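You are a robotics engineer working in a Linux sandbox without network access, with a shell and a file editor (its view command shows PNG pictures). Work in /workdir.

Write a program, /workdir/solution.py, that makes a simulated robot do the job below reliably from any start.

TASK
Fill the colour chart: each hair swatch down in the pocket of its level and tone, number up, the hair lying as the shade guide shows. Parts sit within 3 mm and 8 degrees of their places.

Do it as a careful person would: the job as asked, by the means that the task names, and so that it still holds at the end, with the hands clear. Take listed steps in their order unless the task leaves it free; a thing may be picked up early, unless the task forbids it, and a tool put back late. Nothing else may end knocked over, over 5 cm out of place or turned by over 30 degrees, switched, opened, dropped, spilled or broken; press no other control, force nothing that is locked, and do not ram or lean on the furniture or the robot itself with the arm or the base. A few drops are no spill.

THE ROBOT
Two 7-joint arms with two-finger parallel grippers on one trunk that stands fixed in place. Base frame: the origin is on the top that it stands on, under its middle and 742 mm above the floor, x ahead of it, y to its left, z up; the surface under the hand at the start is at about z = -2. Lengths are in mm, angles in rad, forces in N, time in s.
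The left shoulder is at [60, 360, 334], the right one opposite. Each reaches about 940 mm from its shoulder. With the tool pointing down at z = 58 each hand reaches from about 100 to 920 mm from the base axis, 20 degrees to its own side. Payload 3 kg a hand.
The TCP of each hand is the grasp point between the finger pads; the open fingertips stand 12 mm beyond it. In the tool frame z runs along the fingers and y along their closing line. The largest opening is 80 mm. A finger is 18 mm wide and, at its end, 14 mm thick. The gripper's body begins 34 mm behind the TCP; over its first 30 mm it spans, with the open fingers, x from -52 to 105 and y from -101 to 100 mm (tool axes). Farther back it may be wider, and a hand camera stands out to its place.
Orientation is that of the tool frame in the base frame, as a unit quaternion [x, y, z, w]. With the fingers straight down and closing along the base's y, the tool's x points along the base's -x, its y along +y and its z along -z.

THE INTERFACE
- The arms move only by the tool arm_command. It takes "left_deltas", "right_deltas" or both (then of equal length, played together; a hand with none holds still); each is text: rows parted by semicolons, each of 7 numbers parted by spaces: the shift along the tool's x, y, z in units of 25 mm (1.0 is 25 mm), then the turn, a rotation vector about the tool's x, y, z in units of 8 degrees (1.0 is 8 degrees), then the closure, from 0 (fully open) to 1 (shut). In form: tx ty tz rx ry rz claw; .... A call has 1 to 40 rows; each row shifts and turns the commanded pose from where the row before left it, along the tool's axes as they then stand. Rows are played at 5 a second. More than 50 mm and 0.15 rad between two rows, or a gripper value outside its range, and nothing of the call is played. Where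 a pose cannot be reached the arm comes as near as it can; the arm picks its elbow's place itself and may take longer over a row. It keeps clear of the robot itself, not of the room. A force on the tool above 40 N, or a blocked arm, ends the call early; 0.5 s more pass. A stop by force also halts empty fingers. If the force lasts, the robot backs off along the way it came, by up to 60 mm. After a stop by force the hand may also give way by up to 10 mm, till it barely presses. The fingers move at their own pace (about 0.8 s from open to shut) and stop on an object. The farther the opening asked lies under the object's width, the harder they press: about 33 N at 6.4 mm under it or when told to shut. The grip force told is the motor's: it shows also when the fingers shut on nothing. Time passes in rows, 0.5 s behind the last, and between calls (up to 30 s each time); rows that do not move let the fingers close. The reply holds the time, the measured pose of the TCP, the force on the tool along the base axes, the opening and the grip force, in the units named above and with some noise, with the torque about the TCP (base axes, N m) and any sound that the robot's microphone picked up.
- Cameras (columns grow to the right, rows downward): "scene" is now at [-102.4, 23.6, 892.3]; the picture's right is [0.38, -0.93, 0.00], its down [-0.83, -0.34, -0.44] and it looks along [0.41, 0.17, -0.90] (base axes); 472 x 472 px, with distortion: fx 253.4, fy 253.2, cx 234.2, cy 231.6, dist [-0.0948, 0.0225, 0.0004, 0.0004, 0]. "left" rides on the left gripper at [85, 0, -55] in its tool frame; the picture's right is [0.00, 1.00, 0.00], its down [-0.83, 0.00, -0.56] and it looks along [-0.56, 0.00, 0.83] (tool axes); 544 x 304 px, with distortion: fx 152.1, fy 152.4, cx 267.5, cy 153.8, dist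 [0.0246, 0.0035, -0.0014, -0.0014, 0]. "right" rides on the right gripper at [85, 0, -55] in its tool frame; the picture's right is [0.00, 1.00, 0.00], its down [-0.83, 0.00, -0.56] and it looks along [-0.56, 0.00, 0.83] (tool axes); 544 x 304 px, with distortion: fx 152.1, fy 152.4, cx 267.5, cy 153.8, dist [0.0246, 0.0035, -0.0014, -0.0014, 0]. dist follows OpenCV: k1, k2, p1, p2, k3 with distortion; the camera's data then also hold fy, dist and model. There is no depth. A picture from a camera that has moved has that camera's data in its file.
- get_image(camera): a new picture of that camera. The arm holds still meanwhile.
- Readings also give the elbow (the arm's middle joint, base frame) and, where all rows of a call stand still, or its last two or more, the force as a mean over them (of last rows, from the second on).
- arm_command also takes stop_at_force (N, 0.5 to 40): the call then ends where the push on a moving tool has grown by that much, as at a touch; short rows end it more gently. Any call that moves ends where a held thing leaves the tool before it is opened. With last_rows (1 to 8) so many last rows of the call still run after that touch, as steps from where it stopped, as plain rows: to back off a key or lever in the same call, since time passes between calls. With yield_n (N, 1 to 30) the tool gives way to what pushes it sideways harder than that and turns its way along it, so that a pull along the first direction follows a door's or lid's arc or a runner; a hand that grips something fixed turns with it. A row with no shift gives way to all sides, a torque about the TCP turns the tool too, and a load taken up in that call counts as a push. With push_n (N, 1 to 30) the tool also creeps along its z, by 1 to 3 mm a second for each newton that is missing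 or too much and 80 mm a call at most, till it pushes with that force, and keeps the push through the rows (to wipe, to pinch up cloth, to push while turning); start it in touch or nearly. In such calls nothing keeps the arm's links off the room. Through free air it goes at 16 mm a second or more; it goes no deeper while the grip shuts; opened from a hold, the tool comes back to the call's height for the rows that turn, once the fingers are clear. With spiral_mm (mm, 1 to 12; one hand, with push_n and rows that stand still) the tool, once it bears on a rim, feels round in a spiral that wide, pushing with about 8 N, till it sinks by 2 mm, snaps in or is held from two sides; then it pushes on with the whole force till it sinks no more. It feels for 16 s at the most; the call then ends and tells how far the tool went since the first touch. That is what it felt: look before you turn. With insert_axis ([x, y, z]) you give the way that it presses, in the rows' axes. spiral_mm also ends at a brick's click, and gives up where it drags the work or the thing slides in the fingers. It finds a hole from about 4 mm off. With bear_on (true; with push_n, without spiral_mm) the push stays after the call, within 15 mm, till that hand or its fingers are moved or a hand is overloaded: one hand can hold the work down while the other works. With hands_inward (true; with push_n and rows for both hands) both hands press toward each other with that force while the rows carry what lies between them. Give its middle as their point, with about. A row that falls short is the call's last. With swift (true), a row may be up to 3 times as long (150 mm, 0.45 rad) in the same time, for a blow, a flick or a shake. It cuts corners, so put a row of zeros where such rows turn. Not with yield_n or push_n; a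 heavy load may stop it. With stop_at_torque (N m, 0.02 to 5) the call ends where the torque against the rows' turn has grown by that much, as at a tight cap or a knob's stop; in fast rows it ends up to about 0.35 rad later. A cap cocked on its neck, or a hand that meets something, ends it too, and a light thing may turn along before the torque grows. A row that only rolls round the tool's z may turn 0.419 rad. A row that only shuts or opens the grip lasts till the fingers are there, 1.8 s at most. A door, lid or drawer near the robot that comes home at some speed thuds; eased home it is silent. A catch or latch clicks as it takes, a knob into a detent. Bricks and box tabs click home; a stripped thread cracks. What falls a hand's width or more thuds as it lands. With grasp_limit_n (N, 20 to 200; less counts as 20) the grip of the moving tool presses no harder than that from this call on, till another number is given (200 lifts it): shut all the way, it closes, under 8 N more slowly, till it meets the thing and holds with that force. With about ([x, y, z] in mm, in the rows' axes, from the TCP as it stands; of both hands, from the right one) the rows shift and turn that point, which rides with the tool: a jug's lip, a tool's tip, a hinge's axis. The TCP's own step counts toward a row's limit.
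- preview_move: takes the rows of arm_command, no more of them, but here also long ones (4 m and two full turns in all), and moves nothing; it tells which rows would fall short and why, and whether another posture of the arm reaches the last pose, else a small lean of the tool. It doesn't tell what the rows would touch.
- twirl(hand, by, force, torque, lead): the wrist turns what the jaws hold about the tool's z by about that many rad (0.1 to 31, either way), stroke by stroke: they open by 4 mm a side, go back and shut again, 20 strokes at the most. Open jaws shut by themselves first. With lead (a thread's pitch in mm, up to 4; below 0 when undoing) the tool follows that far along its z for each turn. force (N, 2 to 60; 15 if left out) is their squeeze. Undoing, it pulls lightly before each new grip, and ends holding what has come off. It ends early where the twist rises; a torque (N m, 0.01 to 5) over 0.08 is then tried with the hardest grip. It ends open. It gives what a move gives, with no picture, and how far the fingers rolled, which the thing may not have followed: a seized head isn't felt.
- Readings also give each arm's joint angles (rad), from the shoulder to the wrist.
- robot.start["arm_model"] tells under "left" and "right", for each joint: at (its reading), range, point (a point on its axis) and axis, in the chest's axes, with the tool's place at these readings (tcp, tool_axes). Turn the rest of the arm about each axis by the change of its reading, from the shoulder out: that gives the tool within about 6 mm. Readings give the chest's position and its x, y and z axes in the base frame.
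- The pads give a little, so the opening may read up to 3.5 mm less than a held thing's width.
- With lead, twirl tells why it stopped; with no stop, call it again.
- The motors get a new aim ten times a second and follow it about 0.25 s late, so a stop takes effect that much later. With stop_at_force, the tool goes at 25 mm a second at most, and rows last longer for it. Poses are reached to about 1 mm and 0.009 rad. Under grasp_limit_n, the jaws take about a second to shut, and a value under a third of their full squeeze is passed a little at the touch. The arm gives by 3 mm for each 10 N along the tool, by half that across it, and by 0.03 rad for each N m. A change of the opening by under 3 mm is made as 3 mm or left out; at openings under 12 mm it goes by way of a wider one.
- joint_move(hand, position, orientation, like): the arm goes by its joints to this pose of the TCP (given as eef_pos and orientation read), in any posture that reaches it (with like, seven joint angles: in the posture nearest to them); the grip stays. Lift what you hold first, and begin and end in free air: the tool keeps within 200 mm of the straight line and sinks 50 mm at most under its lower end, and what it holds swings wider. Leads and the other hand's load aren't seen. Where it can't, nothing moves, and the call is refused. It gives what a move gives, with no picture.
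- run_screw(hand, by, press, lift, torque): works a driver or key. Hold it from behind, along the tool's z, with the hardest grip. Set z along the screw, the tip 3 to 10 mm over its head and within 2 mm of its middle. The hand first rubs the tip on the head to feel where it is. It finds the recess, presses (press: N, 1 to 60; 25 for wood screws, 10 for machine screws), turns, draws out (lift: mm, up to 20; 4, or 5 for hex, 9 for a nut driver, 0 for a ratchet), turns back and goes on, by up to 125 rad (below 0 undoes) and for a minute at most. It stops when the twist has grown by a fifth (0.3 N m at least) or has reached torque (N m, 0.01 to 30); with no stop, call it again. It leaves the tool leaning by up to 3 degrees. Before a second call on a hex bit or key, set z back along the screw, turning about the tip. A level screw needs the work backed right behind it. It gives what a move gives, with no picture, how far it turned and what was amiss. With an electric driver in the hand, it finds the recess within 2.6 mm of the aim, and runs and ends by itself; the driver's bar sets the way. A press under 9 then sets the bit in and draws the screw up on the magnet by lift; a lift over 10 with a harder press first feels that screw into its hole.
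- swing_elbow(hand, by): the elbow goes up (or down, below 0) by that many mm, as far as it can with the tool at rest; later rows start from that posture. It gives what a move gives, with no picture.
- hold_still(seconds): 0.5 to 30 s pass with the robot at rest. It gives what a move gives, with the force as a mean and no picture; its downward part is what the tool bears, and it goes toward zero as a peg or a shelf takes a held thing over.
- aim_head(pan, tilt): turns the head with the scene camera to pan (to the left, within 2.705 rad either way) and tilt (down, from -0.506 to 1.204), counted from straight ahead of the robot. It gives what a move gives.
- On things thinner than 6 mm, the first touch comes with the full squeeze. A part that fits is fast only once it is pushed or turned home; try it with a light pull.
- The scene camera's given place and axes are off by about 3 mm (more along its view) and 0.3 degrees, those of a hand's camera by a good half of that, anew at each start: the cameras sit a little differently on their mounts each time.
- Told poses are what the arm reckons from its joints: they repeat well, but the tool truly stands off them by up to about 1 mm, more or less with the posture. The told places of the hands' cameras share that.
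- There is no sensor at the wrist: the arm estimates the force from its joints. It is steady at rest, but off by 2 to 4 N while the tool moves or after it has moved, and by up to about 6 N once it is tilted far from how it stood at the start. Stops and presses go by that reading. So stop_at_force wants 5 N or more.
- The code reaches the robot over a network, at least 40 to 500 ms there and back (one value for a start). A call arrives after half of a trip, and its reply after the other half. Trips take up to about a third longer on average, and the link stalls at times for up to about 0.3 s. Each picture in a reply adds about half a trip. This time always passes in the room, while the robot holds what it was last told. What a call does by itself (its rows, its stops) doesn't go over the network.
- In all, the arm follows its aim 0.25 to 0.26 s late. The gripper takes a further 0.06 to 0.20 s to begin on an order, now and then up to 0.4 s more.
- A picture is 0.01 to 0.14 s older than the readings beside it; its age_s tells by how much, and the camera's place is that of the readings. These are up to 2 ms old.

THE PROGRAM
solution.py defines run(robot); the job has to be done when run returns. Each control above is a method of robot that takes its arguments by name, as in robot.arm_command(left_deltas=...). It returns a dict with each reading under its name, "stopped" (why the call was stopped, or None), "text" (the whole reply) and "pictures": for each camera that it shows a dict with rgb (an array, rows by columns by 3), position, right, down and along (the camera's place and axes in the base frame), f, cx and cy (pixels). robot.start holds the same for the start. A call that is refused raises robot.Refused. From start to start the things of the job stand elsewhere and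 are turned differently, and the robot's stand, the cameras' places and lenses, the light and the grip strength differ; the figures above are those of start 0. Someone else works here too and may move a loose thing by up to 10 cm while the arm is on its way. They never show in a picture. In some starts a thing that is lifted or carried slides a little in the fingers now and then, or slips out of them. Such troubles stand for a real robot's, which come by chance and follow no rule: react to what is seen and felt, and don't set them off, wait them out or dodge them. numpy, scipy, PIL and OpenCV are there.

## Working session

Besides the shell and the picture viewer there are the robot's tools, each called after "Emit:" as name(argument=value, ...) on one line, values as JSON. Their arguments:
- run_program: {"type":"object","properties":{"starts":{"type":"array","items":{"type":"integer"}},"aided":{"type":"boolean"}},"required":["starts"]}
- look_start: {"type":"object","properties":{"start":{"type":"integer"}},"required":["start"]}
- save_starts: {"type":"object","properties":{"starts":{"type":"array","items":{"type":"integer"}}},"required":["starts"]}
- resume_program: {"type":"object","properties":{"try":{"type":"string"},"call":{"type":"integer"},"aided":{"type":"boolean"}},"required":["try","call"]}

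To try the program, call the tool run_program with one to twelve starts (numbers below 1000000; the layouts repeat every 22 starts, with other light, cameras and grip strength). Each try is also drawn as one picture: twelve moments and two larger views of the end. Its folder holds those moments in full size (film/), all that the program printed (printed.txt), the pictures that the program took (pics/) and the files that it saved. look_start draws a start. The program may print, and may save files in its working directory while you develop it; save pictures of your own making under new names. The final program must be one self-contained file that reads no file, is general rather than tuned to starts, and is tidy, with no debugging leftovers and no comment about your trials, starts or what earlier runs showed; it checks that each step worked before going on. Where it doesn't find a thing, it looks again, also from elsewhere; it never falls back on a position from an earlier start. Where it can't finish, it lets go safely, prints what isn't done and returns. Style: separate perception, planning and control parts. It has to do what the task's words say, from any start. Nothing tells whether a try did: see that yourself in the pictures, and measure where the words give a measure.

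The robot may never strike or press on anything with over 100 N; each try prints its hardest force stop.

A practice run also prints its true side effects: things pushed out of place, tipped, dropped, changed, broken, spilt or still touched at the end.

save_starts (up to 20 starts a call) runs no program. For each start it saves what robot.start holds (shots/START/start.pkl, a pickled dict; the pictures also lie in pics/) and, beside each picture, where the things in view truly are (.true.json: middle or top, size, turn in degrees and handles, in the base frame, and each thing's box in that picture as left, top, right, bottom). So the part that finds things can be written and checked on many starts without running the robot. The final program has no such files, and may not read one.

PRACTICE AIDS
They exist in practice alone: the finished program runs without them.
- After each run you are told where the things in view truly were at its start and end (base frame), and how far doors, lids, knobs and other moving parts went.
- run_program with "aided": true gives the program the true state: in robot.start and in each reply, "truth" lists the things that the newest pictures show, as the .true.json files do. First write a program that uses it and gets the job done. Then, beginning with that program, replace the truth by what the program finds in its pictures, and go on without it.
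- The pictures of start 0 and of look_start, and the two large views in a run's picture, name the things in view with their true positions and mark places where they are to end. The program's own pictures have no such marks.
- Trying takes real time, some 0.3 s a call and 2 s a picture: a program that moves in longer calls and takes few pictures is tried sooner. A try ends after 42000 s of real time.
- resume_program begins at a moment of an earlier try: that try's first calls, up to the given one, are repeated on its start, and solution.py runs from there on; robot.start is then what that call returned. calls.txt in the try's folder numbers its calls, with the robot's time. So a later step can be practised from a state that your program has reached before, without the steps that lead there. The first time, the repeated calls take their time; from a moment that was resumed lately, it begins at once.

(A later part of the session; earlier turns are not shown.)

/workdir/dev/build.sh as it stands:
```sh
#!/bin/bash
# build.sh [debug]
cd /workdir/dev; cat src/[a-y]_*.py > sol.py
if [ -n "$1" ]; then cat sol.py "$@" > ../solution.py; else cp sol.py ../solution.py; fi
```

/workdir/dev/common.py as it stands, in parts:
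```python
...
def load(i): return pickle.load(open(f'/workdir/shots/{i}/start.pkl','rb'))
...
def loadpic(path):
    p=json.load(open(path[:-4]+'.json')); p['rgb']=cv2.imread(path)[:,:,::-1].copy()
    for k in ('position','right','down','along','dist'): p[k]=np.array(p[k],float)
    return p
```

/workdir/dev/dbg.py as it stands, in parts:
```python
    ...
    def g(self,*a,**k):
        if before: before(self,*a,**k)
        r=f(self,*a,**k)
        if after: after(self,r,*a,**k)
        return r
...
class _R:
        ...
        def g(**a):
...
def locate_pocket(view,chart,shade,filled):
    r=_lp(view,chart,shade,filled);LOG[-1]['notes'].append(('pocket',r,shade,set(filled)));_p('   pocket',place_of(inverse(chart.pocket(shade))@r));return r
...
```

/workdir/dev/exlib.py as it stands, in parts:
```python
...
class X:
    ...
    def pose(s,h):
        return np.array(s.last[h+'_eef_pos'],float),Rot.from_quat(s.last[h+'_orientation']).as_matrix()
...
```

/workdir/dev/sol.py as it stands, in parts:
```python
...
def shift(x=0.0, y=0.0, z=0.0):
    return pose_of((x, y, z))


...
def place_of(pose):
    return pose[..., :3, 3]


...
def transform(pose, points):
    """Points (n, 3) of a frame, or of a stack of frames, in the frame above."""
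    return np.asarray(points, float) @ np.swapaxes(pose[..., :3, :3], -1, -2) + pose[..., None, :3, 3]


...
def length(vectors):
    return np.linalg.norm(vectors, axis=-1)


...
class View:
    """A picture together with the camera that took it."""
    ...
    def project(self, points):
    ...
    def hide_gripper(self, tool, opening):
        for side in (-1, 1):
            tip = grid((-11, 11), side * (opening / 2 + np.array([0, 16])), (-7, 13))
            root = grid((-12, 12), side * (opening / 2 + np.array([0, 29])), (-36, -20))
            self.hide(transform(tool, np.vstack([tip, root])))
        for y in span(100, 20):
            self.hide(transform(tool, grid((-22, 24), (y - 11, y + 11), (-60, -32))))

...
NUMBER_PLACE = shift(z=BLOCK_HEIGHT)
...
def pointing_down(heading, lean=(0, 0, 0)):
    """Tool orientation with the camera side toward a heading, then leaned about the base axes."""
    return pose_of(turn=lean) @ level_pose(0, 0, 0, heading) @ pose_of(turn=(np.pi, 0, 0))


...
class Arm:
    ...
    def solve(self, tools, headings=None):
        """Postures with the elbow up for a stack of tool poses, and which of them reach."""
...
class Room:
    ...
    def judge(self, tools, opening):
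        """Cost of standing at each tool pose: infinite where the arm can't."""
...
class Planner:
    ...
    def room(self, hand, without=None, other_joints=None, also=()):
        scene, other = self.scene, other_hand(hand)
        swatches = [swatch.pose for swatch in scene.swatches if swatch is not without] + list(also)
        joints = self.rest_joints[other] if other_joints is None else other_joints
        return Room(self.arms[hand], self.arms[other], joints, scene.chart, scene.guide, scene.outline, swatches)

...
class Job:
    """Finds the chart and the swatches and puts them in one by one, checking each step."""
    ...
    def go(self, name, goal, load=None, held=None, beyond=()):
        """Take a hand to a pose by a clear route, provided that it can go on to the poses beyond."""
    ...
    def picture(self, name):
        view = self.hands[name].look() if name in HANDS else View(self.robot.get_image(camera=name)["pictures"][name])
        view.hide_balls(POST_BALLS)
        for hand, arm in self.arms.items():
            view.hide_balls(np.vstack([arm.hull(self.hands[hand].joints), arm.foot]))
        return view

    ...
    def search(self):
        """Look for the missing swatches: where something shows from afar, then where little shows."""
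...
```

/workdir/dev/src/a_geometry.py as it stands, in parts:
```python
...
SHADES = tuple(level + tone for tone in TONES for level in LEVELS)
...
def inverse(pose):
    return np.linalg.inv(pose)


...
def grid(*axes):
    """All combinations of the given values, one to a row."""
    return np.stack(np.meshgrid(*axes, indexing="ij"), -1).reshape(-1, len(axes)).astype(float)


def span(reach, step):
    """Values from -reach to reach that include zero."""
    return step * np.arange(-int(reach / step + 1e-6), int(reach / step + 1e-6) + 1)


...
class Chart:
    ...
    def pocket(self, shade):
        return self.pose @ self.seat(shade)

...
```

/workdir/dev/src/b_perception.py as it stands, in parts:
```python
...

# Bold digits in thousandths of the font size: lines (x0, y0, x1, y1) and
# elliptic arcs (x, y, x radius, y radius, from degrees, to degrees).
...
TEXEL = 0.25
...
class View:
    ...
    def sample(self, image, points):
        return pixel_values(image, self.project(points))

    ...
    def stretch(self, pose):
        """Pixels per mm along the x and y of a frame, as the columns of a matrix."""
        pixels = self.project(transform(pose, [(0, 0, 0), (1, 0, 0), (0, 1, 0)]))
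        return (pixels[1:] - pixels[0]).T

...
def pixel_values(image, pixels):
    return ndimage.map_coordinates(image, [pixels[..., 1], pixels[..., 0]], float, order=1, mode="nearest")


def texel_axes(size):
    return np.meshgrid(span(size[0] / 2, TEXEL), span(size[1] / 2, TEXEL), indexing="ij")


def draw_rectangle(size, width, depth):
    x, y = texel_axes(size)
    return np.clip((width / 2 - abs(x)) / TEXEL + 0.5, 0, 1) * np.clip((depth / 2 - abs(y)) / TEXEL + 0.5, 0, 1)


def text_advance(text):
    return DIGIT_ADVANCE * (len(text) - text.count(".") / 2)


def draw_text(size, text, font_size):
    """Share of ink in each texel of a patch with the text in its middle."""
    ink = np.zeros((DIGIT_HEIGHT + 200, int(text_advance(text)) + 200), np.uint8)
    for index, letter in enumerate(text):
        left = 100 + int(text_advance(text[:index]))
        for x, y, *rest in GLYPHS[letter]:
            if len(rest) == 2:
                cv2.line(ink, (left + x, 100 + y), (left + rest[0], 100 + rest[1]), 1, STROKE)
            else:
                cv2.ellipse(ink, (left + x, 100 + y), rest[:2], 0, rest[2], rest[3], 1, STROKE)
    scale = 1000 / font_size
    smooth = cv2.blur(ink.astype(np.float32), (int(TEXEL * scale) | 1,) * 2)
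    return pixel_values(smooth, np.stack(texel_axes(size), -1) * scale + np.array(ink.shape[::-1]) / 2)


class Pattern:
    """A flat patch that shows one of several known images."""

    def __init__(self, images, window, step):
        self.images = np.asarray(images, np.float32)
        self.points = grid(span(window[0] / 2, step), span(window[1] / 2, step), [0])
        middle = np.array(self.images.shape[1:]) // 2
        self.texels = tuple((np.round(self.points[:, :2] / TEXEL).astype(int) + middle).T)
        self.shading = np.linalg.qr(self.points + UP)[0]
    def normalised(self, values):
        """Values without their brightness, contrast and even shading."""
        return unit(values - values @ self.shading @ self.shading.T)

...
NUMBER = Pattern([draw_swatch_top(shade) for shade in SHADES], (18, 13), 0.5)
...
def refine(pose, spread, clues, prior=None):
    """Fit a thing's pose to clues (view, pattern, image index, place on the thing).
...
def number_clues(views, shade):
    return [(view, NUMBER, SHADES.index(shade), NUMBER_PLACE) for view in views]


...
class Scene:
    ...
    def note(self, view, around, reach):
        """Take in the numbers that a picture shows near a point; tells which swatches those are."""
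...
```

```bash
cd /workdir; head -90 runs/009_start4/printed.txt | cut -c1-260; wc -l dev/src/*
```

```text
  12.1 chart left True [396.3 -26.1  -4.9] -91.5 ('4', '6', '8', '10') ('.1', '.3', '.4', '.6') blur 1.0 mount [ 1.14  0.37 -1.12]
  21.3 chart right True [396.5 -26.3  -5.7] -91.4 ('4', '6', '8', '10') ('.1', '.3', '.4', '.6') blur 0.7 mount [ 1.5  -0.11 -2.12]
  21.3 guide [683.6  -9.1  -5.7] -91.6 []
  21.3 SEARCH 16
  26.8 #20 look [ 445. -195.   -6.] 65.0
  31.0    read 6.1(0.97/1.8/1.3) 4.1(0.96/1.1/0.9) 1.7s
  31.0 #23 look [ 410. -290.   -6.] 65.0
  34.3    read 6.3(0.97/2.0/1.7) 6.1(0.96/1.2/0.4) 4.1(0.95/1.0/0.5) 1.6s
  34.3 #26 look [ 339. -256.   -6.] 65.0
  37.7    read 6.3(0.96/1.5/0.7) 10.1(0.98/1.9/2.8) 1.8s
  37.7 #29 look [ 235. -221.   -6.] 65.0
  41.9    read 8.4(0.95/1.6/0.7) 4.6(0.97/1.6/2.3) 1.6s
  41.9 #32 look [ 294. -411.   -6.] 65.0
  45.9    read 8.6(0.97/1.6/0.8) 4.6(0.95/1.6/2.2) 1.7s
  45.9 #35 look [149. -15.  -6.] 65.0
  51.1    read 8.3(0.97/2.1/1.9) 10.3(0.96/0.9/0.3) 8.4(0.96/1.9/1.7) 1.0s
  51.1 #38 look [253. 165.  -6.] 65.0
  54.4    read 6.6(0.97/1.8/1.1) 4.4(0.96/0.9/0.5) 1.4s
  54.4 #41 look [434. 241.  -6.] 65.0
  57.9    read 8.1(0.96/1.4/0.8) 4.3(0.97/2.0/4.0) 10.4(0.95/0.9/0.2) 6.4(0.95/1.2/0.3) 1.6s
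  57.9 #44 look [587. 295.  -6.] 65.0
  65.6    read 10.6(0.97/1.8/2.2) 10.4(0.96/1.2/0.5) 1.2s
  65.6 search done set() 16
  65.6 #47 INSERT 4.3 right cost 0.0 [421.  250.8  -5.2] 57.7 h-90 p0 
  70.4    read 4.3(0.96/1.3/1.3) 0.8s
  82.3    held [ 0.06 -1.21 -0.26] [-4.29  0.29 -0.42] [0.72] [0.83] 
  82.3    pocket [-0.52  0.64  1.01]
  88.7    seat True [ 0.15  0.37 -0.34] F [-1.9 -0.6  7. ] 19.2
  91.8    read 4.3(0.96/1.3/1.5) 0.3s
  91.8 #64 INSERT 6.1 right cost 0.0 [ 457.6 -183.2   -4.1] -47.0 h-90 p0 
  95.1    read 6.1(0.96/1.2/0.4) 4.1(0.96/1.4/1.7) 1.1s
 104.2    held [-0.12 -1.2   0.15] [-2.96  0.85  0.76] [0.8] [0.83] 
 104.2    pocket [-0.19 -0.05  0.62]
 106.5    STOP #75 stopped in row 6 (right hand): the force on the tool changed by as much as was asked; the commanded pose now lies on the row's lin [500.7, -5.5, 28.4] [-0.4, -0.7, 0.0] 19.2
 108.4    seat False [-0.35  0.19 -3.86] F [-0.4 -0.7  0. ] 19.2
 109.6    held [-0.13 -1.48  0.58] [-3.31  0.72  0.27] [0.79] [0.83] 
 109.6    pocket [-0.5  -0.05  0.89]
 114.2    STOP #82 stopped in row 6 (right hand): the force on the tool changed by as much as was asked; the commanded pose now lies on the row's lin [500.8, -5.3, 28.8] [-0.1, -0.2, 0.7] 19.2
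 116.2    seat False [-0.44  0.09 -3.99] F [-0.1 -0.2  0.7] 19.2
 117.3    held [ 0.13 -1.59  0.41] [-3.48  0.74  0.69] [0.76] [0.84] 
 117.3    pocket [-0.43 -0.11  0.76]
 122.2    STOP #89 stopped in row 6 (right hand): the force on the tool changed by as much as was asked; the commanded pose now lies on the row's lin [500.6, -5.4, 28.6] [-0.1, 0.0, -0.2] 19.2
 124.0    seat False [-0.31  0.06 -3.93] F [-0.1  0.  -0.2] 19.2
Setback: 6.1 doesn't go into its pocket.
Traceback (most recent call last):
  File "solution.py", line 1531, in fill_chart
    getattr(self, move.kind)(move)
    ~~~~~~~~~~~~~~~~~~~~~~~~^^^^^^
  File "solution.py", line 1558, in g
    r=f(self,*a,**k)
  File "solution.py", line 1489, in insert
    raise Setback(f"{swatch.shade} doesn't go into its pocket")
<run_path>.Setback: 6.1 doesn't go into its pocket

During handling of the above exception, another exception occurred:

Traceback (most recent call last):
  File "solution.py", line 1599, in run
    try: _run(_R(robot))
         ~~~~^^^^^^^^^^^
  File "solution.py", line 1543, in run
    job.fill_chart()
    ~~~~~~~~~~~~~~^^
  File "solution.py", line 1536, in fill_chart
    self.recover()
    ~~~~~~~~~~~~^^
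  File "solution.py", line 1515, in recover
    raise RuntimeError("holding")
RuntimeError: holding

cpu 25 pics 24
.
                                                                                                                                                                                                                                                                    
  174 dev/src/a_geometry.py
  529 dev/src/b_perception.py
  488 dev/src/c_planning.py
  114 dev/src/d_control.py
  240 dev/src/e_job.py
 1545 total
```

```bash
cd /workdir; ls runs/009_start4/pics | grep png | tr '\n' ' '; python - <<'EOF'
import cv2,numpy as np,glob
f=sorted(glob.glob('/workdir/runs/009_start4/pics/*right.png'))[-7:-1]
ims=[cv2.resize(cv2.imread(x)[0:200,160:380],None,fx=2.3,fy=2.3,interpolation=cv2.INTER_CUBIC) for x in f]
cv2.imwrite('tmp/a.png',np.vstack([np.hstack(ims[:3]),np.hstack(ims[3:])]))
EOF
```

```text
000_left.png 000_right.png 000_scene.png 003_left.png 007_right.png 008_scene.png 011_left.png 018_right.png 022_scene.png 023_left.png 024_right.png 027_right.png 031_right.png 034_right.png 038_right.png 042_right.png 046_right.png 049_right.png 053_right.png 057_right.png 060_right.png 068_right.png 077_right.png 081_right.png 088_right.png 093_right.png 101_right.png 
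```

View /workdir/tmp/a.png

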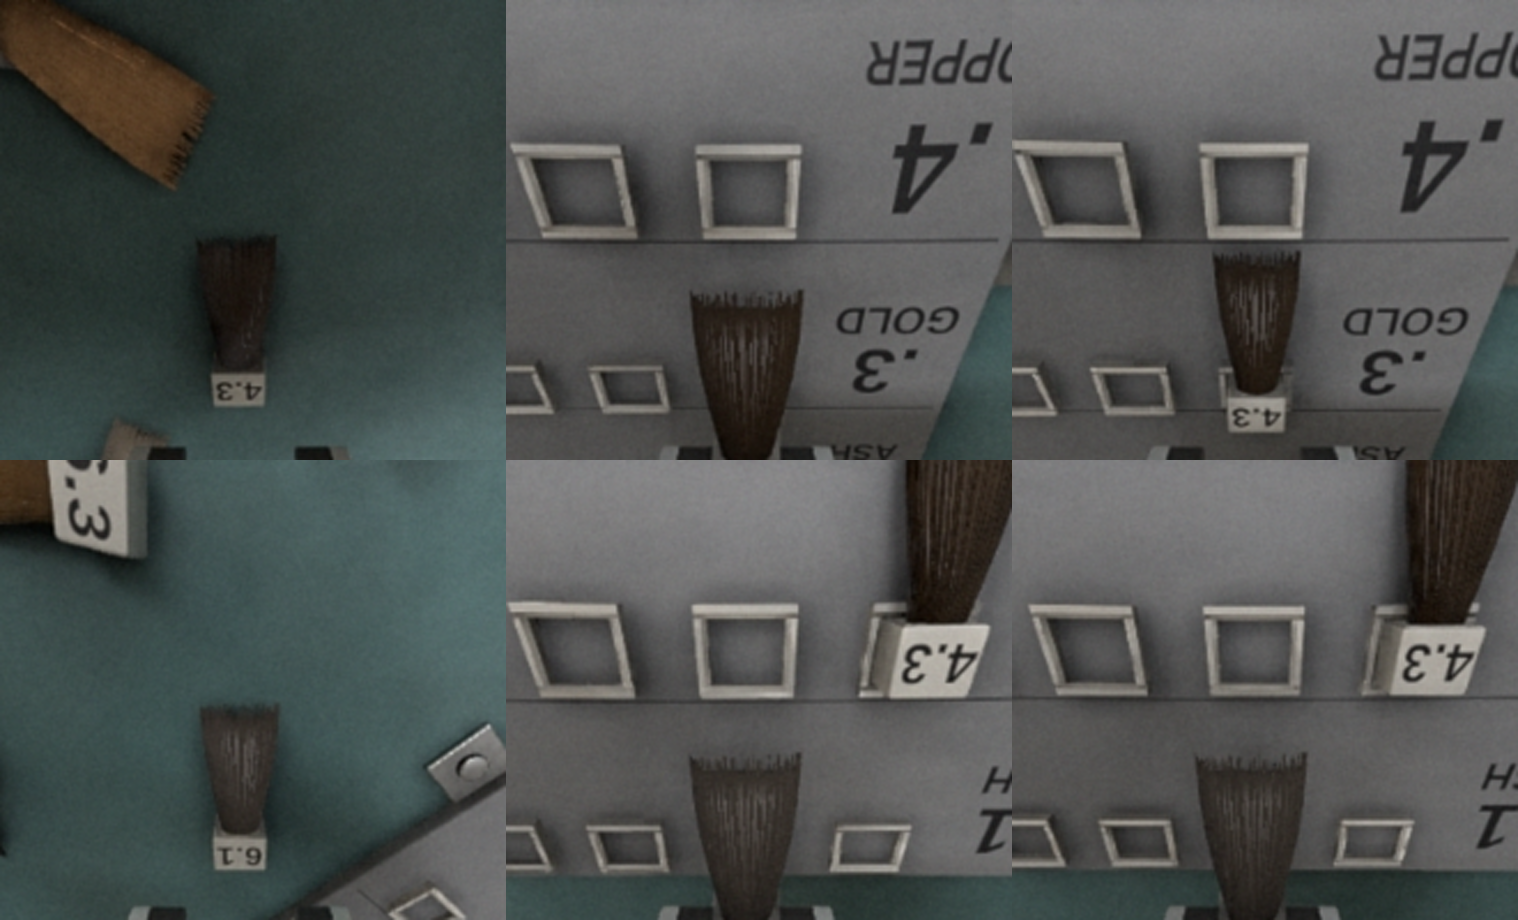

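```bash
cd /workdir/dev; cat > logs.py <<'EOF'
from common import *
from sol import *
import glob,time,sys
np.set_printoptions(suppress=True,precision=2,linewidth=200)
def runlog(n):
    d=glob.glob('/workdir/runs/%03d_*'%int(n))[0];L=pickle.load(open(d+'/log.pkl','rb'))
    F=[f for f in sorted(glob.glob(d+'/pics/*.png'),key=lambda f:int(f.split('/')[-1].split('_')[0])) if '/000_' not in f]
    assert len(F)==len(L),(len(F),len(L))
    for l,f in zip(L,F): l['file']=f
    return L
def view(l,hide=True):
    p=loadpic(l['file'])
    if l['cam']=='scene': return View(p)
    v=View(p,l['mount'],l['blur'])
    if hide: v.hide_gripper(l['tool'],l['width'])
    return v
def crop(v,P,half=30,k=8,lines=()):
    c=v.project(P).round().astype(int)-half
    M=np.array([[k,0,-k*c[0]+(k-1)/2],[0,k,-k*c[1]+(k-1)/2]],float)
    im=cv2.warpAffine(v.rgb[:,:,::-1].astype(np.uint8),M,(2*half*k,)*2,flags=cv2.INTER_CUBIC)
    for L,col in zip(lines,((0,0,255),(0,255,0),(255,0,0),(0,255,255))*9): cv2.polylines(im,[(16*(v.project(L)@M[:,:2].T+M[:,2])).astype(np.int32)],True,col,1,cv2.LINE_AA,4)
    return im
def mont(ims,cols,f='/workdir/tmp/a.png'):
    ims=list(ims);ims+=[ims[0]*0]*(-len(ims)%cols);cv2.imwrite(f,np.vstack([np.hstack(ims[i:i+cols]) for i in range(0,len(ims),cols)]))
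TOP=np.array([(-10,-8,18),(10,-8,18),(10,8,18),(-10,8,18.)])
EOF
cat > tmp1.py <<'EOF'
from logs import *
L=runlog(9);ims=[]
for l in L:
    for n in l['notes']:
        if n[0]=='held' and len(ims)<3:
            v=view(l);P=l['tool']@n[1];ims.append(crop(v,place_of(P@NUMBER_PLACE),lines=[transform(P,TOP)]));print(n[1],l['truth'][:3])
for l in L[-7:]:
    for n in l['notes']:
        if n[0]=='read' and len(ims)<6:
            v=view(l);P=n[1];ims.append(crop(v,place_of(P@NUMBER_PLACE),20,12,lines=[transform(P,TOP)]));print(place_of(P),place_of(P@shift(0,-20)),[t['centre'] for t in l['truth'] if length(t['centre']-place_of(P))<30])
mont(ims,3)
EOF
python tmp1.py
```

```text
[[ 0.   -1.    0.    0.38]
 [-1.   -0.    0.   -0.  ]
 [-0.   -0.   -1.   18.85]
 [ 0.    0.    0.    1.  ]] [{'name': 'hair swatch', 'centre': [519.0, -273.0, 4.0], 'size': [25.0, 56.0, 18.0], 'yaw': 116.0, 'tilt': 0, 'foot_top_z': [-5.0, 13.0]}, {'name': 'hair swatch', 'centre': [444.0, -196.0, 4.0], 'size': [25.0, 56.0, 18.0], 'yaw': -47.0, 'tilt': 0, 'foot_top_z': [-5.0, 13.0]}, {'name': 'hair swatch', 'centre': [401.0, 339.0, 4.0], 'size': [25.0, 56.0, 18.0], 'yaw': 28.0, 'tilt': 0, 'foot_top_z': [-5.0, 13.0]}]
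[[ 0.   -1.    0.   -0.17]
 [-1.   -0.    0.   -0.  ]
 [-0.   -0.   -1.   19.61]
 [ 0.    0.    0.    1.  ]] [{'name': 'hair swatch', 'centre': [519.0, -273.0, 4.0], 'size': [25.0, 56.0, 18.0], 'yaw': 116.0, 'tilt': 0, 'foot_top_z': [-5.0, 13.0]}, {'name': 'hair swatch', 'centre': [482.0, -4.0, 45.0], 'size': [25.0, 56.0, 18.0], 'yaw': -92.0, 'tilt': 0, 'foot_top_z': [35.0, 54.0]}, {'name': 'hair swatch', 'centre': [401.0, 339.0, 4.0], 'size': [25.0, 56.0, 18.0], 'yaw': 28.0, 'tilt': 0, 'foot_top_z': [-5.0, 13.0]}]
[[ 0.   -1.    0.   -0.17]
 [-1.   -0.    0.   -0.  ]
 [-0.   -0.   -1.   19.61]
 [ 0.    0.    0.    1.  ]] [{'name': 'hair swatch', 'centre': [519.0, -273.0, 4.0], 'size': [25.0, 56.0, 18.0], 'yaw': 116.0, 'tilt': 0, 'foot_top_z': [-5.0, 13.0]}, {'name': 'hair swatch', 'centre': [482.0, -5.0, 49.0], 'size': [25.0, 56.0, 18.0], 'yaw': -91.0, 'tilt': 0, 'foot_top_z': [40.0, 58.0]}, {'name': 'hair swatch', 'centre': [401.0, 339.0, 4.0], 'size': [25.0, 56.0, 18.0], 'yaw': 28.0, 'tilt': 0, 'foot_top_z': [-5.0, 13.0]}]
[422.69 251.45  -4.95] [439.58 240.73  -4.95] [[439.0, 241.0, 4.0]]
[433.29  42.27   4.77] [413.3   43.02   4.77] [[414.0, 44.0, 14.0]]
[ 458.11 -183.77   -4.21] [ 443.51 -197.44   -4.21] [[444.0, -196.0, 4.0]]
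```

View /workdir/tmp/a.png

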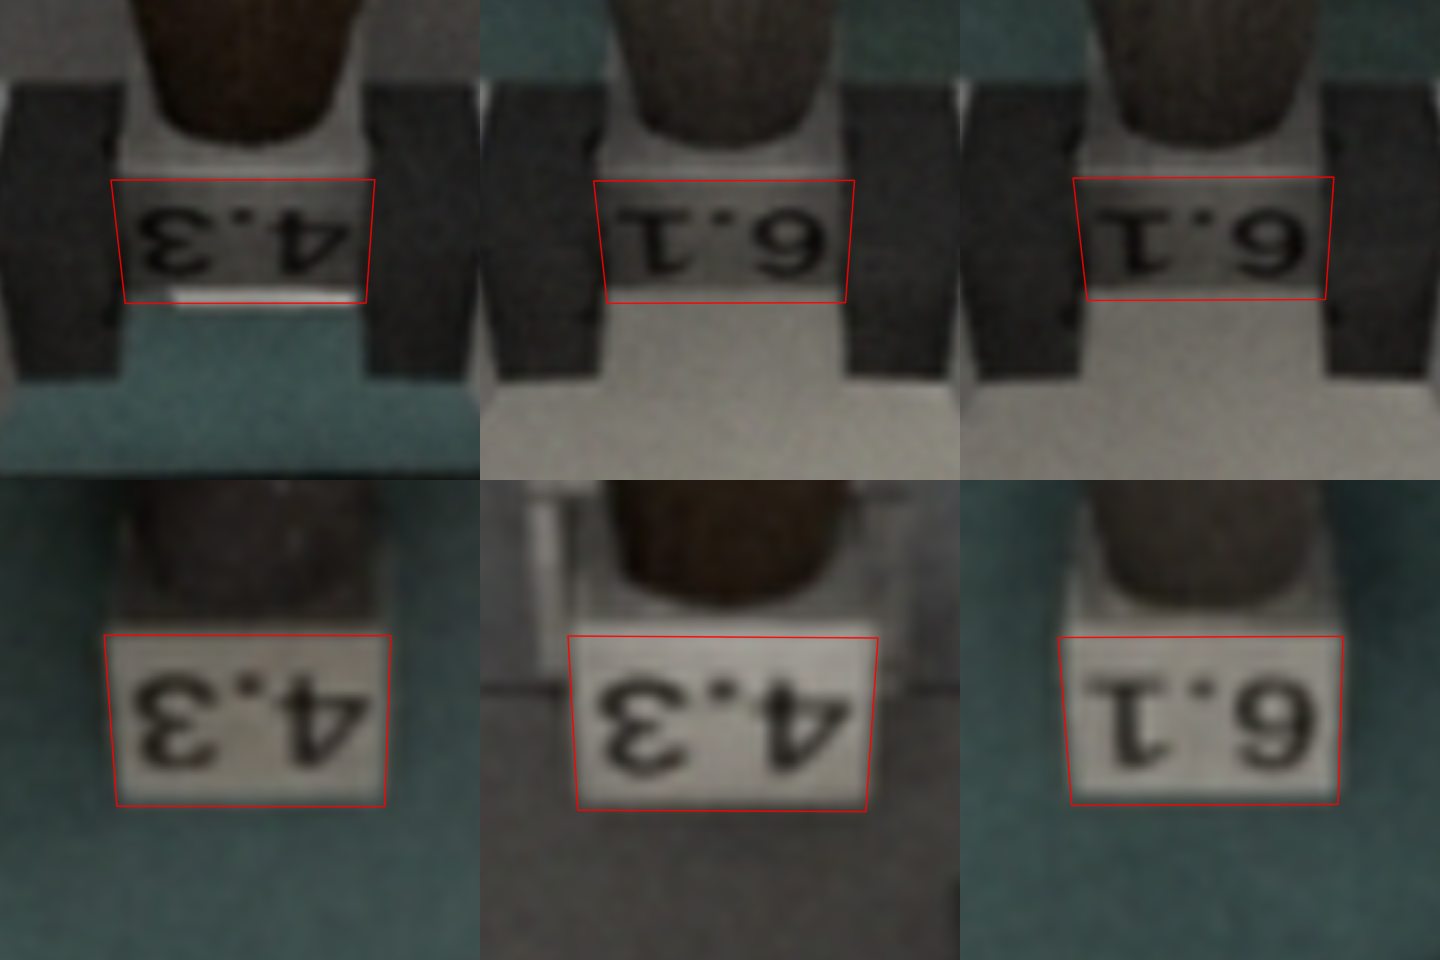

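```bash
cd /workdir/dev; fc-list 2>/dev/null | head -3; cat > ex6.py <<'EOF'
def _fill(self):
    self.search()
    for w in sorted(self.scene.swatches,key=lambda w:w.pose[1,3]):
        for hd in (-90,90):
            T=w.pose@shift(z=50)@pointing_down(np.radians(hd))@shift(-72)
            if np.isfinite(self.planner.room('right').judge(T[None],80)[0]):
                with contextlib.suppress(Setback):
                    self.go('right',T);DBG['phase']='close';self.scene.note(self.picture('right'),place_of(w.pose),15)
    for sh in ('6.6','4.4','8.4','10.3','4.3','6.1'):
        for hd in (-90,90):
            with contextlib.suppress(Setback):
                self.go('right',self.scene.chart.pocket(sh)@shift(z=51)@pointing_down(np.radians(hd)));DBG['phase']='rim';locate_pocket(self.picture('right'),self.scene.chart,sh,())
Job.fill_chart=_fill
EOF
./build.sh dbg.py ex6.py
```

```text
(no output)
```

Emit:
run_program(starts=[4], aided=true)

```text
start 4: the program ran to its end; ended at 238 s after 140 calls; force stops 0; side effects: none; picture: runs/010_start4/film.png
truly, at the start (base frame, mm): hair swatch middle [519.0, -273.0, 4.0], turned 116.0 degrees; hair swatch middle [444.0, -196.0, 4.0], turned -47.0 degrees; hair swatch middle [401.0, 339.0, 4.0], turned 28.0 degrees; hair swatch middle [339.0, -255.0, 4.0], turned -1.0 degrees; hair swatch middle [439.0, 241.0, 4.0], turned 58.0 degrees; hair swatch middle [415.0, -291.0, 4.0], turned 32.0 degrees; hair swatch middle [145.0, -14.0, 4.0], turned 63.0 degrees; hair swatch middle [169.0, 113.0, 4.0], turned 19.0 degrees; hair swatch middle [260.0, 292.0, 4.0], turned -52.0 degrees; hair swatch middle [552.0, 148.0, 4.0], turned 84.0 degrees; hair swatch middle [151.0, -93.0, 4.0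], turned -55.0 degrees; hair swatch middle [524.0, 234.0, 4.0], turned -66.0 degrees; hair swatch middle [235.0, -221.0, 4.0], turned 145.0 degrees; hair swatch middle [254.0, 168.0, 4.0], turned -128.0 degrees; hair swatch middle [297.0, -416.0, 4.0], turned -166.0 degrees; hair swatch middle [588.0, 299.0, 4.0], turned 72.0 degrees
truly, at the end (base frame, mm): hair swatch middle [519.0, -273.0, 4.0], turned 116.0 degrees; hair swatch middle [444.0, -196.0, 4.0], turned -47.0 degrees; hair swatch middle [401.0, 339.0, 4.0], turned 28.0 degrees; hair swatch middle [339.0, -255.0, 4.0], turned -1.0 degrees; hair swatch middle [439.0, 241.0, 4.0], turned 58.0 degrees; hair swatch middle [415.0, -291.0, 4.0], turned 32.0 degrees; hair swatch middle [145.0, -14.0, 4.0], turned 63.0 degrees; hair swatch middle [169.0, 113.0, 4.0], turned 19.0 degrees; hair swatch middle [260.0, 292.0, 4.0], turned -52.0 degrees; hair swatch middle [552.0, 148.0, 4.0], turned 84.0 degrees; hair swatch middle [151.0, -93.0, 4.0], turned -55.0 degrees; hair swatch middle [524.0, 234.0, 4.0], turned -66.0 degrees; hair swatch middle [235.0, -221.0, 4.0], turned 145.0 degrees; hair swatch middle [254.0, 168.0, 4.0], turned -128.0 degrees; hair swatch middle [297.0, -416.0, 4.0], turned -166.0 degrees; hair swatch middle [588.0, 299.0, 4.0], turned 72.0 degrees
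read 8.4(0.96/3.1/1.8) 0.2s
 112.9    read 8.3(0.97/3.2/2.0) 0.2s
 118.3    read 10.3(0.98/3.2/3.6) 0.2s
 124.4    read 10.3(0.98/3.1/3.3) 0.2s
 129.1    read 6.4(0.97/3.1/1.7) 0.2s
 136.3    read 6.6(0.97/3.1/1.7) 0.2s
 142.6    read 6.6(0.97/3.1/1.6) 0.2s
 146.1    read 10.4(0.98/3.2/4.6) 0.2s
 149.0    read 4.3(0.97/3.1/4.4) 0.2s
 155.1    read 4.3(0.97/3.1/4.2) 0.2s
 158.6    read 4.4(0.97/3.1/5.3) 0.2s
 162.1    pocket [-0.15  0.07  0.66]
 168.1    pocket [-0.53  1.55  0.41]
 174.2    pocket [-0.25 -0.11  0.51]
 180.2    pocket [-0.51  1.22  0.07]
 186.2    pocket [-0.17  0.13  0.37]
 192.3    pocket [-0.56  1.16 -0.  ]
 198.3    pocket [-0.22  0.12  0.54]
 204.3    pocket [-0.63  1.09  0.06]
 210.6    pocket [-0.   -0.14  0.56]
 216.6    pocket [-0.48  0.83  0.01]
 222.6    pocket [ 0.14 -0.21  0.56]
 228.7    pocket [-0.83  1.16 -0.39]
Not done: {'8.3', '8.4', '4.6', '8.6', '4.3', '10.6', '10.4', '10.3', '8.1', '6.3', '10.1', '4.4', '6.1', '6.6', '6.4', '4.1'}
cpu 31 pics 47
.
```

```bash
cd /workdir/dev; cat > tmp1.py <<'EOF'
from logs import *
L=runlog(10);ims=[];D=[]
ax=span(15,TEXEL);G=grid(ax,ax,[18]).reshape(len(ax),len(ax),3)
for l in L:
    if l['phase']=='close':
        for n in l['notes']:
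            v=view(l);P=n[1].copy();P[2,3]=-5.2;sh=SHADES[n[2].argmax()];P=refine(P,(3,3,0,0,0,.2),number_clues([v],sh))
            im=v.sample(v.grey,transform(P,G));D.append((sh,im,v.stretch(P@NUMBER_PLACE),place_of(inverse(P)@v.pose)))
            py=np.gradient(im[30:91].mean(0));px=np.gradient(im[:,36:85].mean(1))
            f=lambda g,a,b,s:(lambda w,x:(w*x).sum()/w.sum())(np.maximum(s*g[(ax>a)&(ax<b)],0)**3,ax[(ax>a)&(ax<b)])
            print(sh,place_of(P),n[1][2,3].round(1),D[-1][3].round(),np.array([f(px,-12,-8.5,1),f(px,8.5,12,-1),f(py,-11,-7,1),f(py,6,10,-1)]))
            ims.append(cv2.resize(np.clip(im.T[::-1]*255/im.max(),0,255).astype(np.uint8),None,fx=2,fy=2))
mont(ims,6);pickle.dump(D,open('glyphdata.pkl','wb'))
EOF
python tmp1.py
```

```text
4.1 [ 500.9  -281.76   -5.2 ] -5.5 [ -4. -15. 105.] [-9.88  9.68 -8.17  7.73]
4.1 [ 500.47 -283.19   -5.2 ] -4.6 [  3.  13. 108.] [-9.91  9.97 -7.66  8.81]
6.3 [ 404.91 -274.83   -5.2 ] -3.7 [ -3. -13. 110.] [-9.91  9.96 -8.12  7.73]
6.3 [ 403.82 -273.95   -5.2 ] -3.6 [  2.  13. 109.] [-9.84  9.95 -7.76  8.93]
10.1 [ 339.01 -236.23   -5.2 ] -4.7 [ -3. -15. 108.] [-9.97  9.82 -7.96  7.62]
6.1 [ 458.42 -183.34   -5.2 ] -3.9 [ -3. -16. 109.] [-9.94  9.89 -8.34  7.68]
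6.1 [ 458.69 -181.8    -5.2 ] -4.3 [  3.  13. 109.] [-9.68 10.01 -7.69  8.21]
8.4 [167.25 -82.77  -5.2 ] -4.1 [ -2. -15. 108.] [-9.83  9.9  -8.04  7.66]
8.3 [126.79  -5.4   -5.2 ] -3.8 [  0.  13. 109.] [-9.91  9.91 -7.67  7.97]
10.3 [162.56 130.52  -5.2 ] -4.9 [ -2. -12. 105.] [-9.83  9.84 -8.04  7.56]
10.3 [161.33 131.89  -5.2 ] -5.0 [  3.  13. 108.] [-9.79  9.86 -7.59  7.94]
6.4 [532.09 149.95  -5.2 ] -3.5 [ -3. -13. 110.] [-10.07  10.01  -8.15   7.85]
6.6 [269.  155.7  -5.2] -3.5 [ -1. -14. 110.] [-9.92 10.03 -8.25  7.79]
6.6 [270.45 154.99  -5.2 ] -4.6 [  2.  14. 110.] [-9.8  10.01 -7.74  8.88]
10.4 [541.98 242.29  -5.2 ] -5.2 [  2.  14. 106.] [-9.85  9.95 -7.63  8.83]
4.3 [422.28 251.56  -5.2 ] -4.5 [ -4. -14. 109.] [-10.     9.88  -8.23   7.88]
4.3 [421.57 251.19  -5.2 ] -4.2 [  3.  14. 109.] [-9.9   9.93 -7.83  8.67]
4.4 [275.59 303.4   -5.2 ] -4.8 [ -4. -15. 106.] [-10.1    9.89  -8.26   7.65]
```

View /workdir/tmp/a.png

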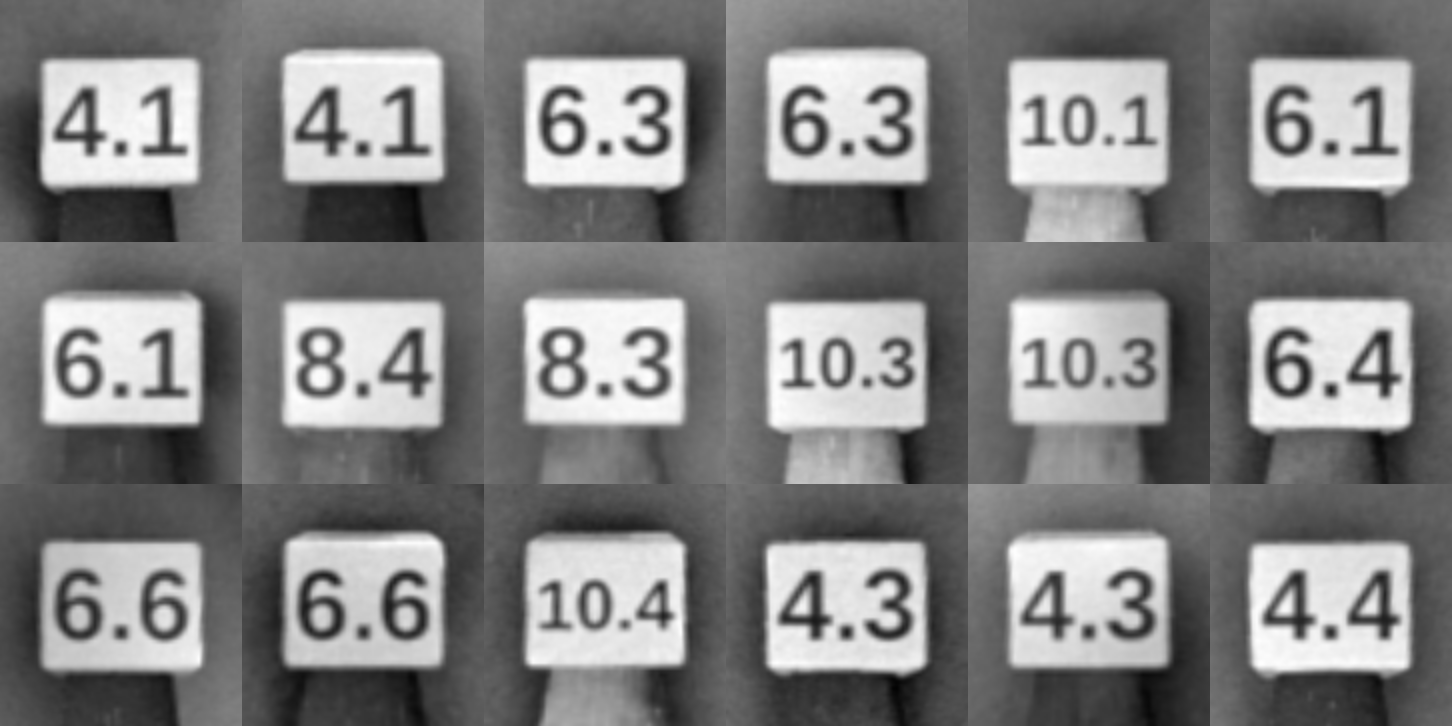

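```bash
cd /workdir/dev; python - <<'EOF'
p='src/b_perception.py';s=open(p).read()
old=s[s.index('def draw_text'):s.index('class Pattern')]
new='''def draw_text(size, text, font_size):
    """Share of ink in each texel of a patch with the text in its middle."""
    ink = np.zeros((DIGIT_HEIGHT + 200, int(text_advance(text)) + 200), np.uint8)
    for index, letter in enumerate(text):
        left = 100 + int(text_advance(text[:index]))
        for x, y, *rest, pen in GLYPHS[letter]:
            if len(rest) == 2:
                cv2.line(ink, (left + x, 100 + y), (left + rest[0], 100 + rest[1]), 1, pen)
            else:
                cv2.ellipse(ink, (left + x, 100 + y), rest[:2], 0, rest[2], rest[3], 1, pen)
    scale = 1000 / font_size
    smooth = cv2.blur(cv2.dilate(ink, np.ones(NIB, np.uint8)).astype(np.float32), (int(TEXEL * scale) | 1,) * 2)
    return pixel_values(smooth, np.stack(texel_axes(size), -1) * scale + np.array(ink.shape[::-1]) / 2)


'''
s=s.replace(old,new)
old=s[s.index('# Bold digits'):s.index('TEXEL =')]
new='''# Bold digits in thousandths of the font size: lines (x0, y0, x1, y1, pen) and
# elliptic arcs (x, y, x radius, y radius, from degrees, to degrees, pen).
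GLYPHS = {
    "0": [(278, 400, 167, 243, 0, 180, 60), (278, 288, 167, 243, 180, 360, 60), (111, 288, 111, 400, 60), (445, 288, 445, 400, 60)],
    "1": [(125, 52, 470, 52, 60), (302, 60, 302, 635, 60), (270, 625, 130, 535, 60)],
    "3": [(272, 497, 156, 144, -100, 160, 60), (272, 200, 175, 153, -165, 100, 60)],
    "4": [(390, 50, 390, 635, 60), (345, 630, 75, 215, 40), (80, 192, 490, 192, 60)],
    "6": [(288, 222, 160, 174, 0, 360, 60), (296, 360, 186, 281, 45, 215, 60)],
    "8": [(278, 503, 152, 140, 0, 360, 60), (278, 202, 172, 156, 0, 360, 60)],
    ".": [(139, 60, 139, 90, 66)],
}
NIB, DIGIT_HEIGHT, DIGIT_ADVANCE = (41, 71), 688, 556
'''
s=s.replace(old,new);open(p,'w').write(s)
EOF
./build.sh; cat > glyphfit.py <<'EOF'
import sol,pickle
from sol import *
D=pickle.load(open('glyphdata.pkl','rb'))
keys=[(g,i,j) for g in GLYPHS for i,s in enumerate(GLYPHS[g]) for j in range(len(s))]
x0=np.array([GLYPHS[g][i][j] for g,i,j in keys]+[1750,1750,33],float)
def setp(x):
    G={g:[list(s) for s in v] for g,v in GLYPHS.items()}
    for (g,i,j),v in zip(keys,x):G[g][i][j]=int(round(v))
    sol.GLYPHS=G;return G
W=NUMBER.texels
obs=[(sh,NUMBER.normalised(ndimage.gaussian_filter(im,1.0)[W])) for sh,im,*_ in D]
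def res(x):
    setp(x);T={}
    for sh in {o[0] for o in obs}:
        ink=draw_text((30,30),sh,10*x[-3 if len(sh)==3 else -2]/text_advance(sh))
        im=ndimage.gaussian_filter(.45+.55*draw_rectangle((30,30),20,16)-.9*ink,np.hypot(1,x[-1]/25))
        gx,gy=np.gradient(im);X,Y=texel_axes((30,30));B=np.linalg.qr(np.array([NUMBER.normalised(a[W]) for a in (gx*Y-gy*X,)]).T)[0]
        T[sh]=(NUMBER.normalised(im[W]),B)
    R=[]
    for sh,o in obs:
        r=o-T[sh][0];R.append(r-T[sh][1]@(T[sh][1].T@r))
    return np.concatenate(R)
x=x0.copy();lam=1e-3
for it in range(6):
    r=res(x);print(it,1-(r**2).sum()/2/len(obs),x[-3:],flush=True)
    J=np.array([(res(x+4*e)-res(x-4*e))/8 for e in np.eye(len(x))]).T
    x=np.round(x-np.linalg.solve(J.T@J+(lam**2+4e-6)*np.eye(len(x)),J.T@r+lam**2*(x-x0)))
print(1-(res(x)**2).sum()/2/len(obs),x[-3:])
for g,v in setp(x).items():print('    "%s": %s,'%(g,[tuple(s) for s in v]))
cv2.imwrite('../tmp/a.png',255-255*draw_text((200,50),'0134.68',50).T[::-1])
EOF
time python glyphfit.py
```

```text
0 0.9734834150075408 [1750. 1750.   33.]
1 0.9920394177503925 [1765. 1753.   28.]Traceback (most recent call last):
  File "/workdir/dev/glyphfit.py", line 26, in <module>
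    J=np.array([(res(x+4*e)-res(x-4*e))/8 for e in np.eye(len(x))]).T
                            ~~~^^^^^^^
  File "/workdir/dev/glyphfit.py", line 15, in res
    ink=draw_text((30,30),sh,10*x[-3 if len(sh)==3 else -2]/text_advance(sh))
  File "/workdir/dev/sol.py", line 283, in draw_text
    cv2.line(ink, (left + x, 100 + y), (left + rest[0], 100 + rest[1]), 1, pen)
    ~~~~~~~~^^^^^^^^^^^^^^^^^^^^^^^^^^^^^^^^^^^^^^^^^^^^^^^^^^^^^^^^^^^^^^^^^^^
cv2.error: OpenCV(4.12.0) /io/opencv/modules/imgproc/src/drawing.cpp:1823: error: (-215:Assertion failed) 0 < thickness && thickness <= MAX_THICKNESS in function 'line'


real	0m25.880s
user	0m23.915s
sys	0m2.245s
```

View /workdir/tmp/a.png

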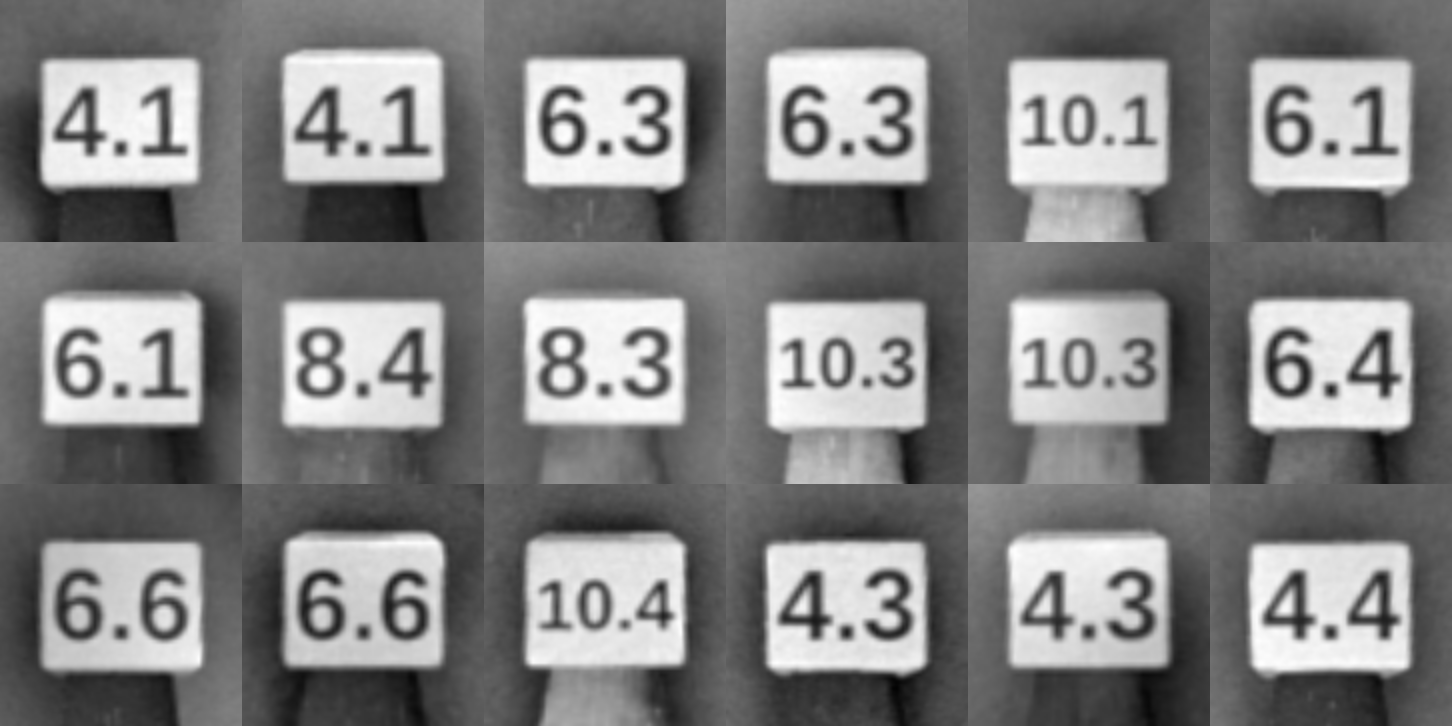

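```bash
cd /workdir/dev; sed -i 's/NIB, DIGIT_HEIGHT, DIGIT_ADVANCE = (41, 71)/NIB, DIGIT_HEIGHT, DIGIT_ADVANCE = (21, 45)/' src/b_perception.py; ./build.sh; sed -i 's/gaussian_filter(im,1.0)/gaussian_filter(im**float(sys.argv[1]),1.0)/; s/^import sol,pickle/import sol,pickle,sys/; s/range(6)/range(4)/' glyphfit.py; export OMP_NUM_THREADS=1; (python glyphfit.py 2.2 > ../tmp/g2.txt & python glyphfit.py 1 >../tmp/g1.txt; wait); cat ../tmp/g1.txt ../tmp/g2.txt
```

```text
0 0.9777153680458984 [1750. 1750.   33.]
1 0.9928465984720171 [1765. 1754.   32.]
2 0.9930851543000612 [1766. 1754.   31.]
3 0.9931031628945441 [1766. 1754.   31.]
0.9931247307080967 [1766. 1754.   31.]
    "0": [(278, 402, 173, 243, 0, 180, 60), (277, 285, 172, 245, 180, 360, 60), (110, 288, 108, 400, 69), (445, 286, 446, 402, 79)],
    "1": [(122, 52, 467, 52, 68), (301, 60, 302, 635, 71), (264, 638, 111, 537, 42)],
    "3": [(271, 505, 165, 140, -89, 164, 58), (274, 189, 179, 145, -165, 94, 62)],
    "4": [(393, 47, 391, 637, 66), (339, 646, 60, 226, 28), (78, 193, 490, 192, 69)],
    "6": [(289, 217, 172, 174, -3, 361, 61), (296, 358, 197, 288, 47, 211, 58)],
    "8": [(279, 513, 164, 143, 1, 360, 53), (277, 199, 182, 160, 0, 360, 54)],
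    ".": [(139, 58, 139, 91, 85)],
0 0.9678460997255682 [1750. 1750.   33.]
1 0.9890771706204708 [1764. 1753.   36.]
2 0.9902854503593067 [1766. 1752.   30.]
3 0.9903941786952256 [1766. 1753.   29.]
0.9904318976448897 [1766. 1753.   29.]
    "0": [(278, 398, 176, 246, -5, 185, 84), (277, 287, 174, 246, 175, 363, 86), (116, 288, 115, 400, 81), (440, 287, 439, 401, 88)],
    "1": [(121, 52, 468, 52, 86), (300, 60, 303, 633, 96), (262, 641, 109, 535, 60)],
    "3": [(270, 504, 166, 142, -92, 164, 75), (273, 189, 180, 145, -166, 94, 76)],
    "4": [(392, 47, 393, 635, 86), (336, 645, 60, 225, 50), (76, 192, 493, 193, 87)],
    "6": [(290, 217, 172, 174, 1, 361, 82), (296, 358, 198, 288, 47, 212, 80)],
    "8": [(278, 513, 165, 143, 0, 360, 75), (277, 199, 183, 159, 0, 360, 74)],
    ".": [(139, 59, 139, 90, 106)],[ WARN:0@64.116] global loadsave.cpp:1063 imwrite_ Unsupported depth image for selected encoder is fallbacked to CV_8U.
[ WARN:0@64.144] global loadsave.cpp:1063 imwrite_ Unsupported depth image for selected encoder is fallbacked to CV_8U.
```

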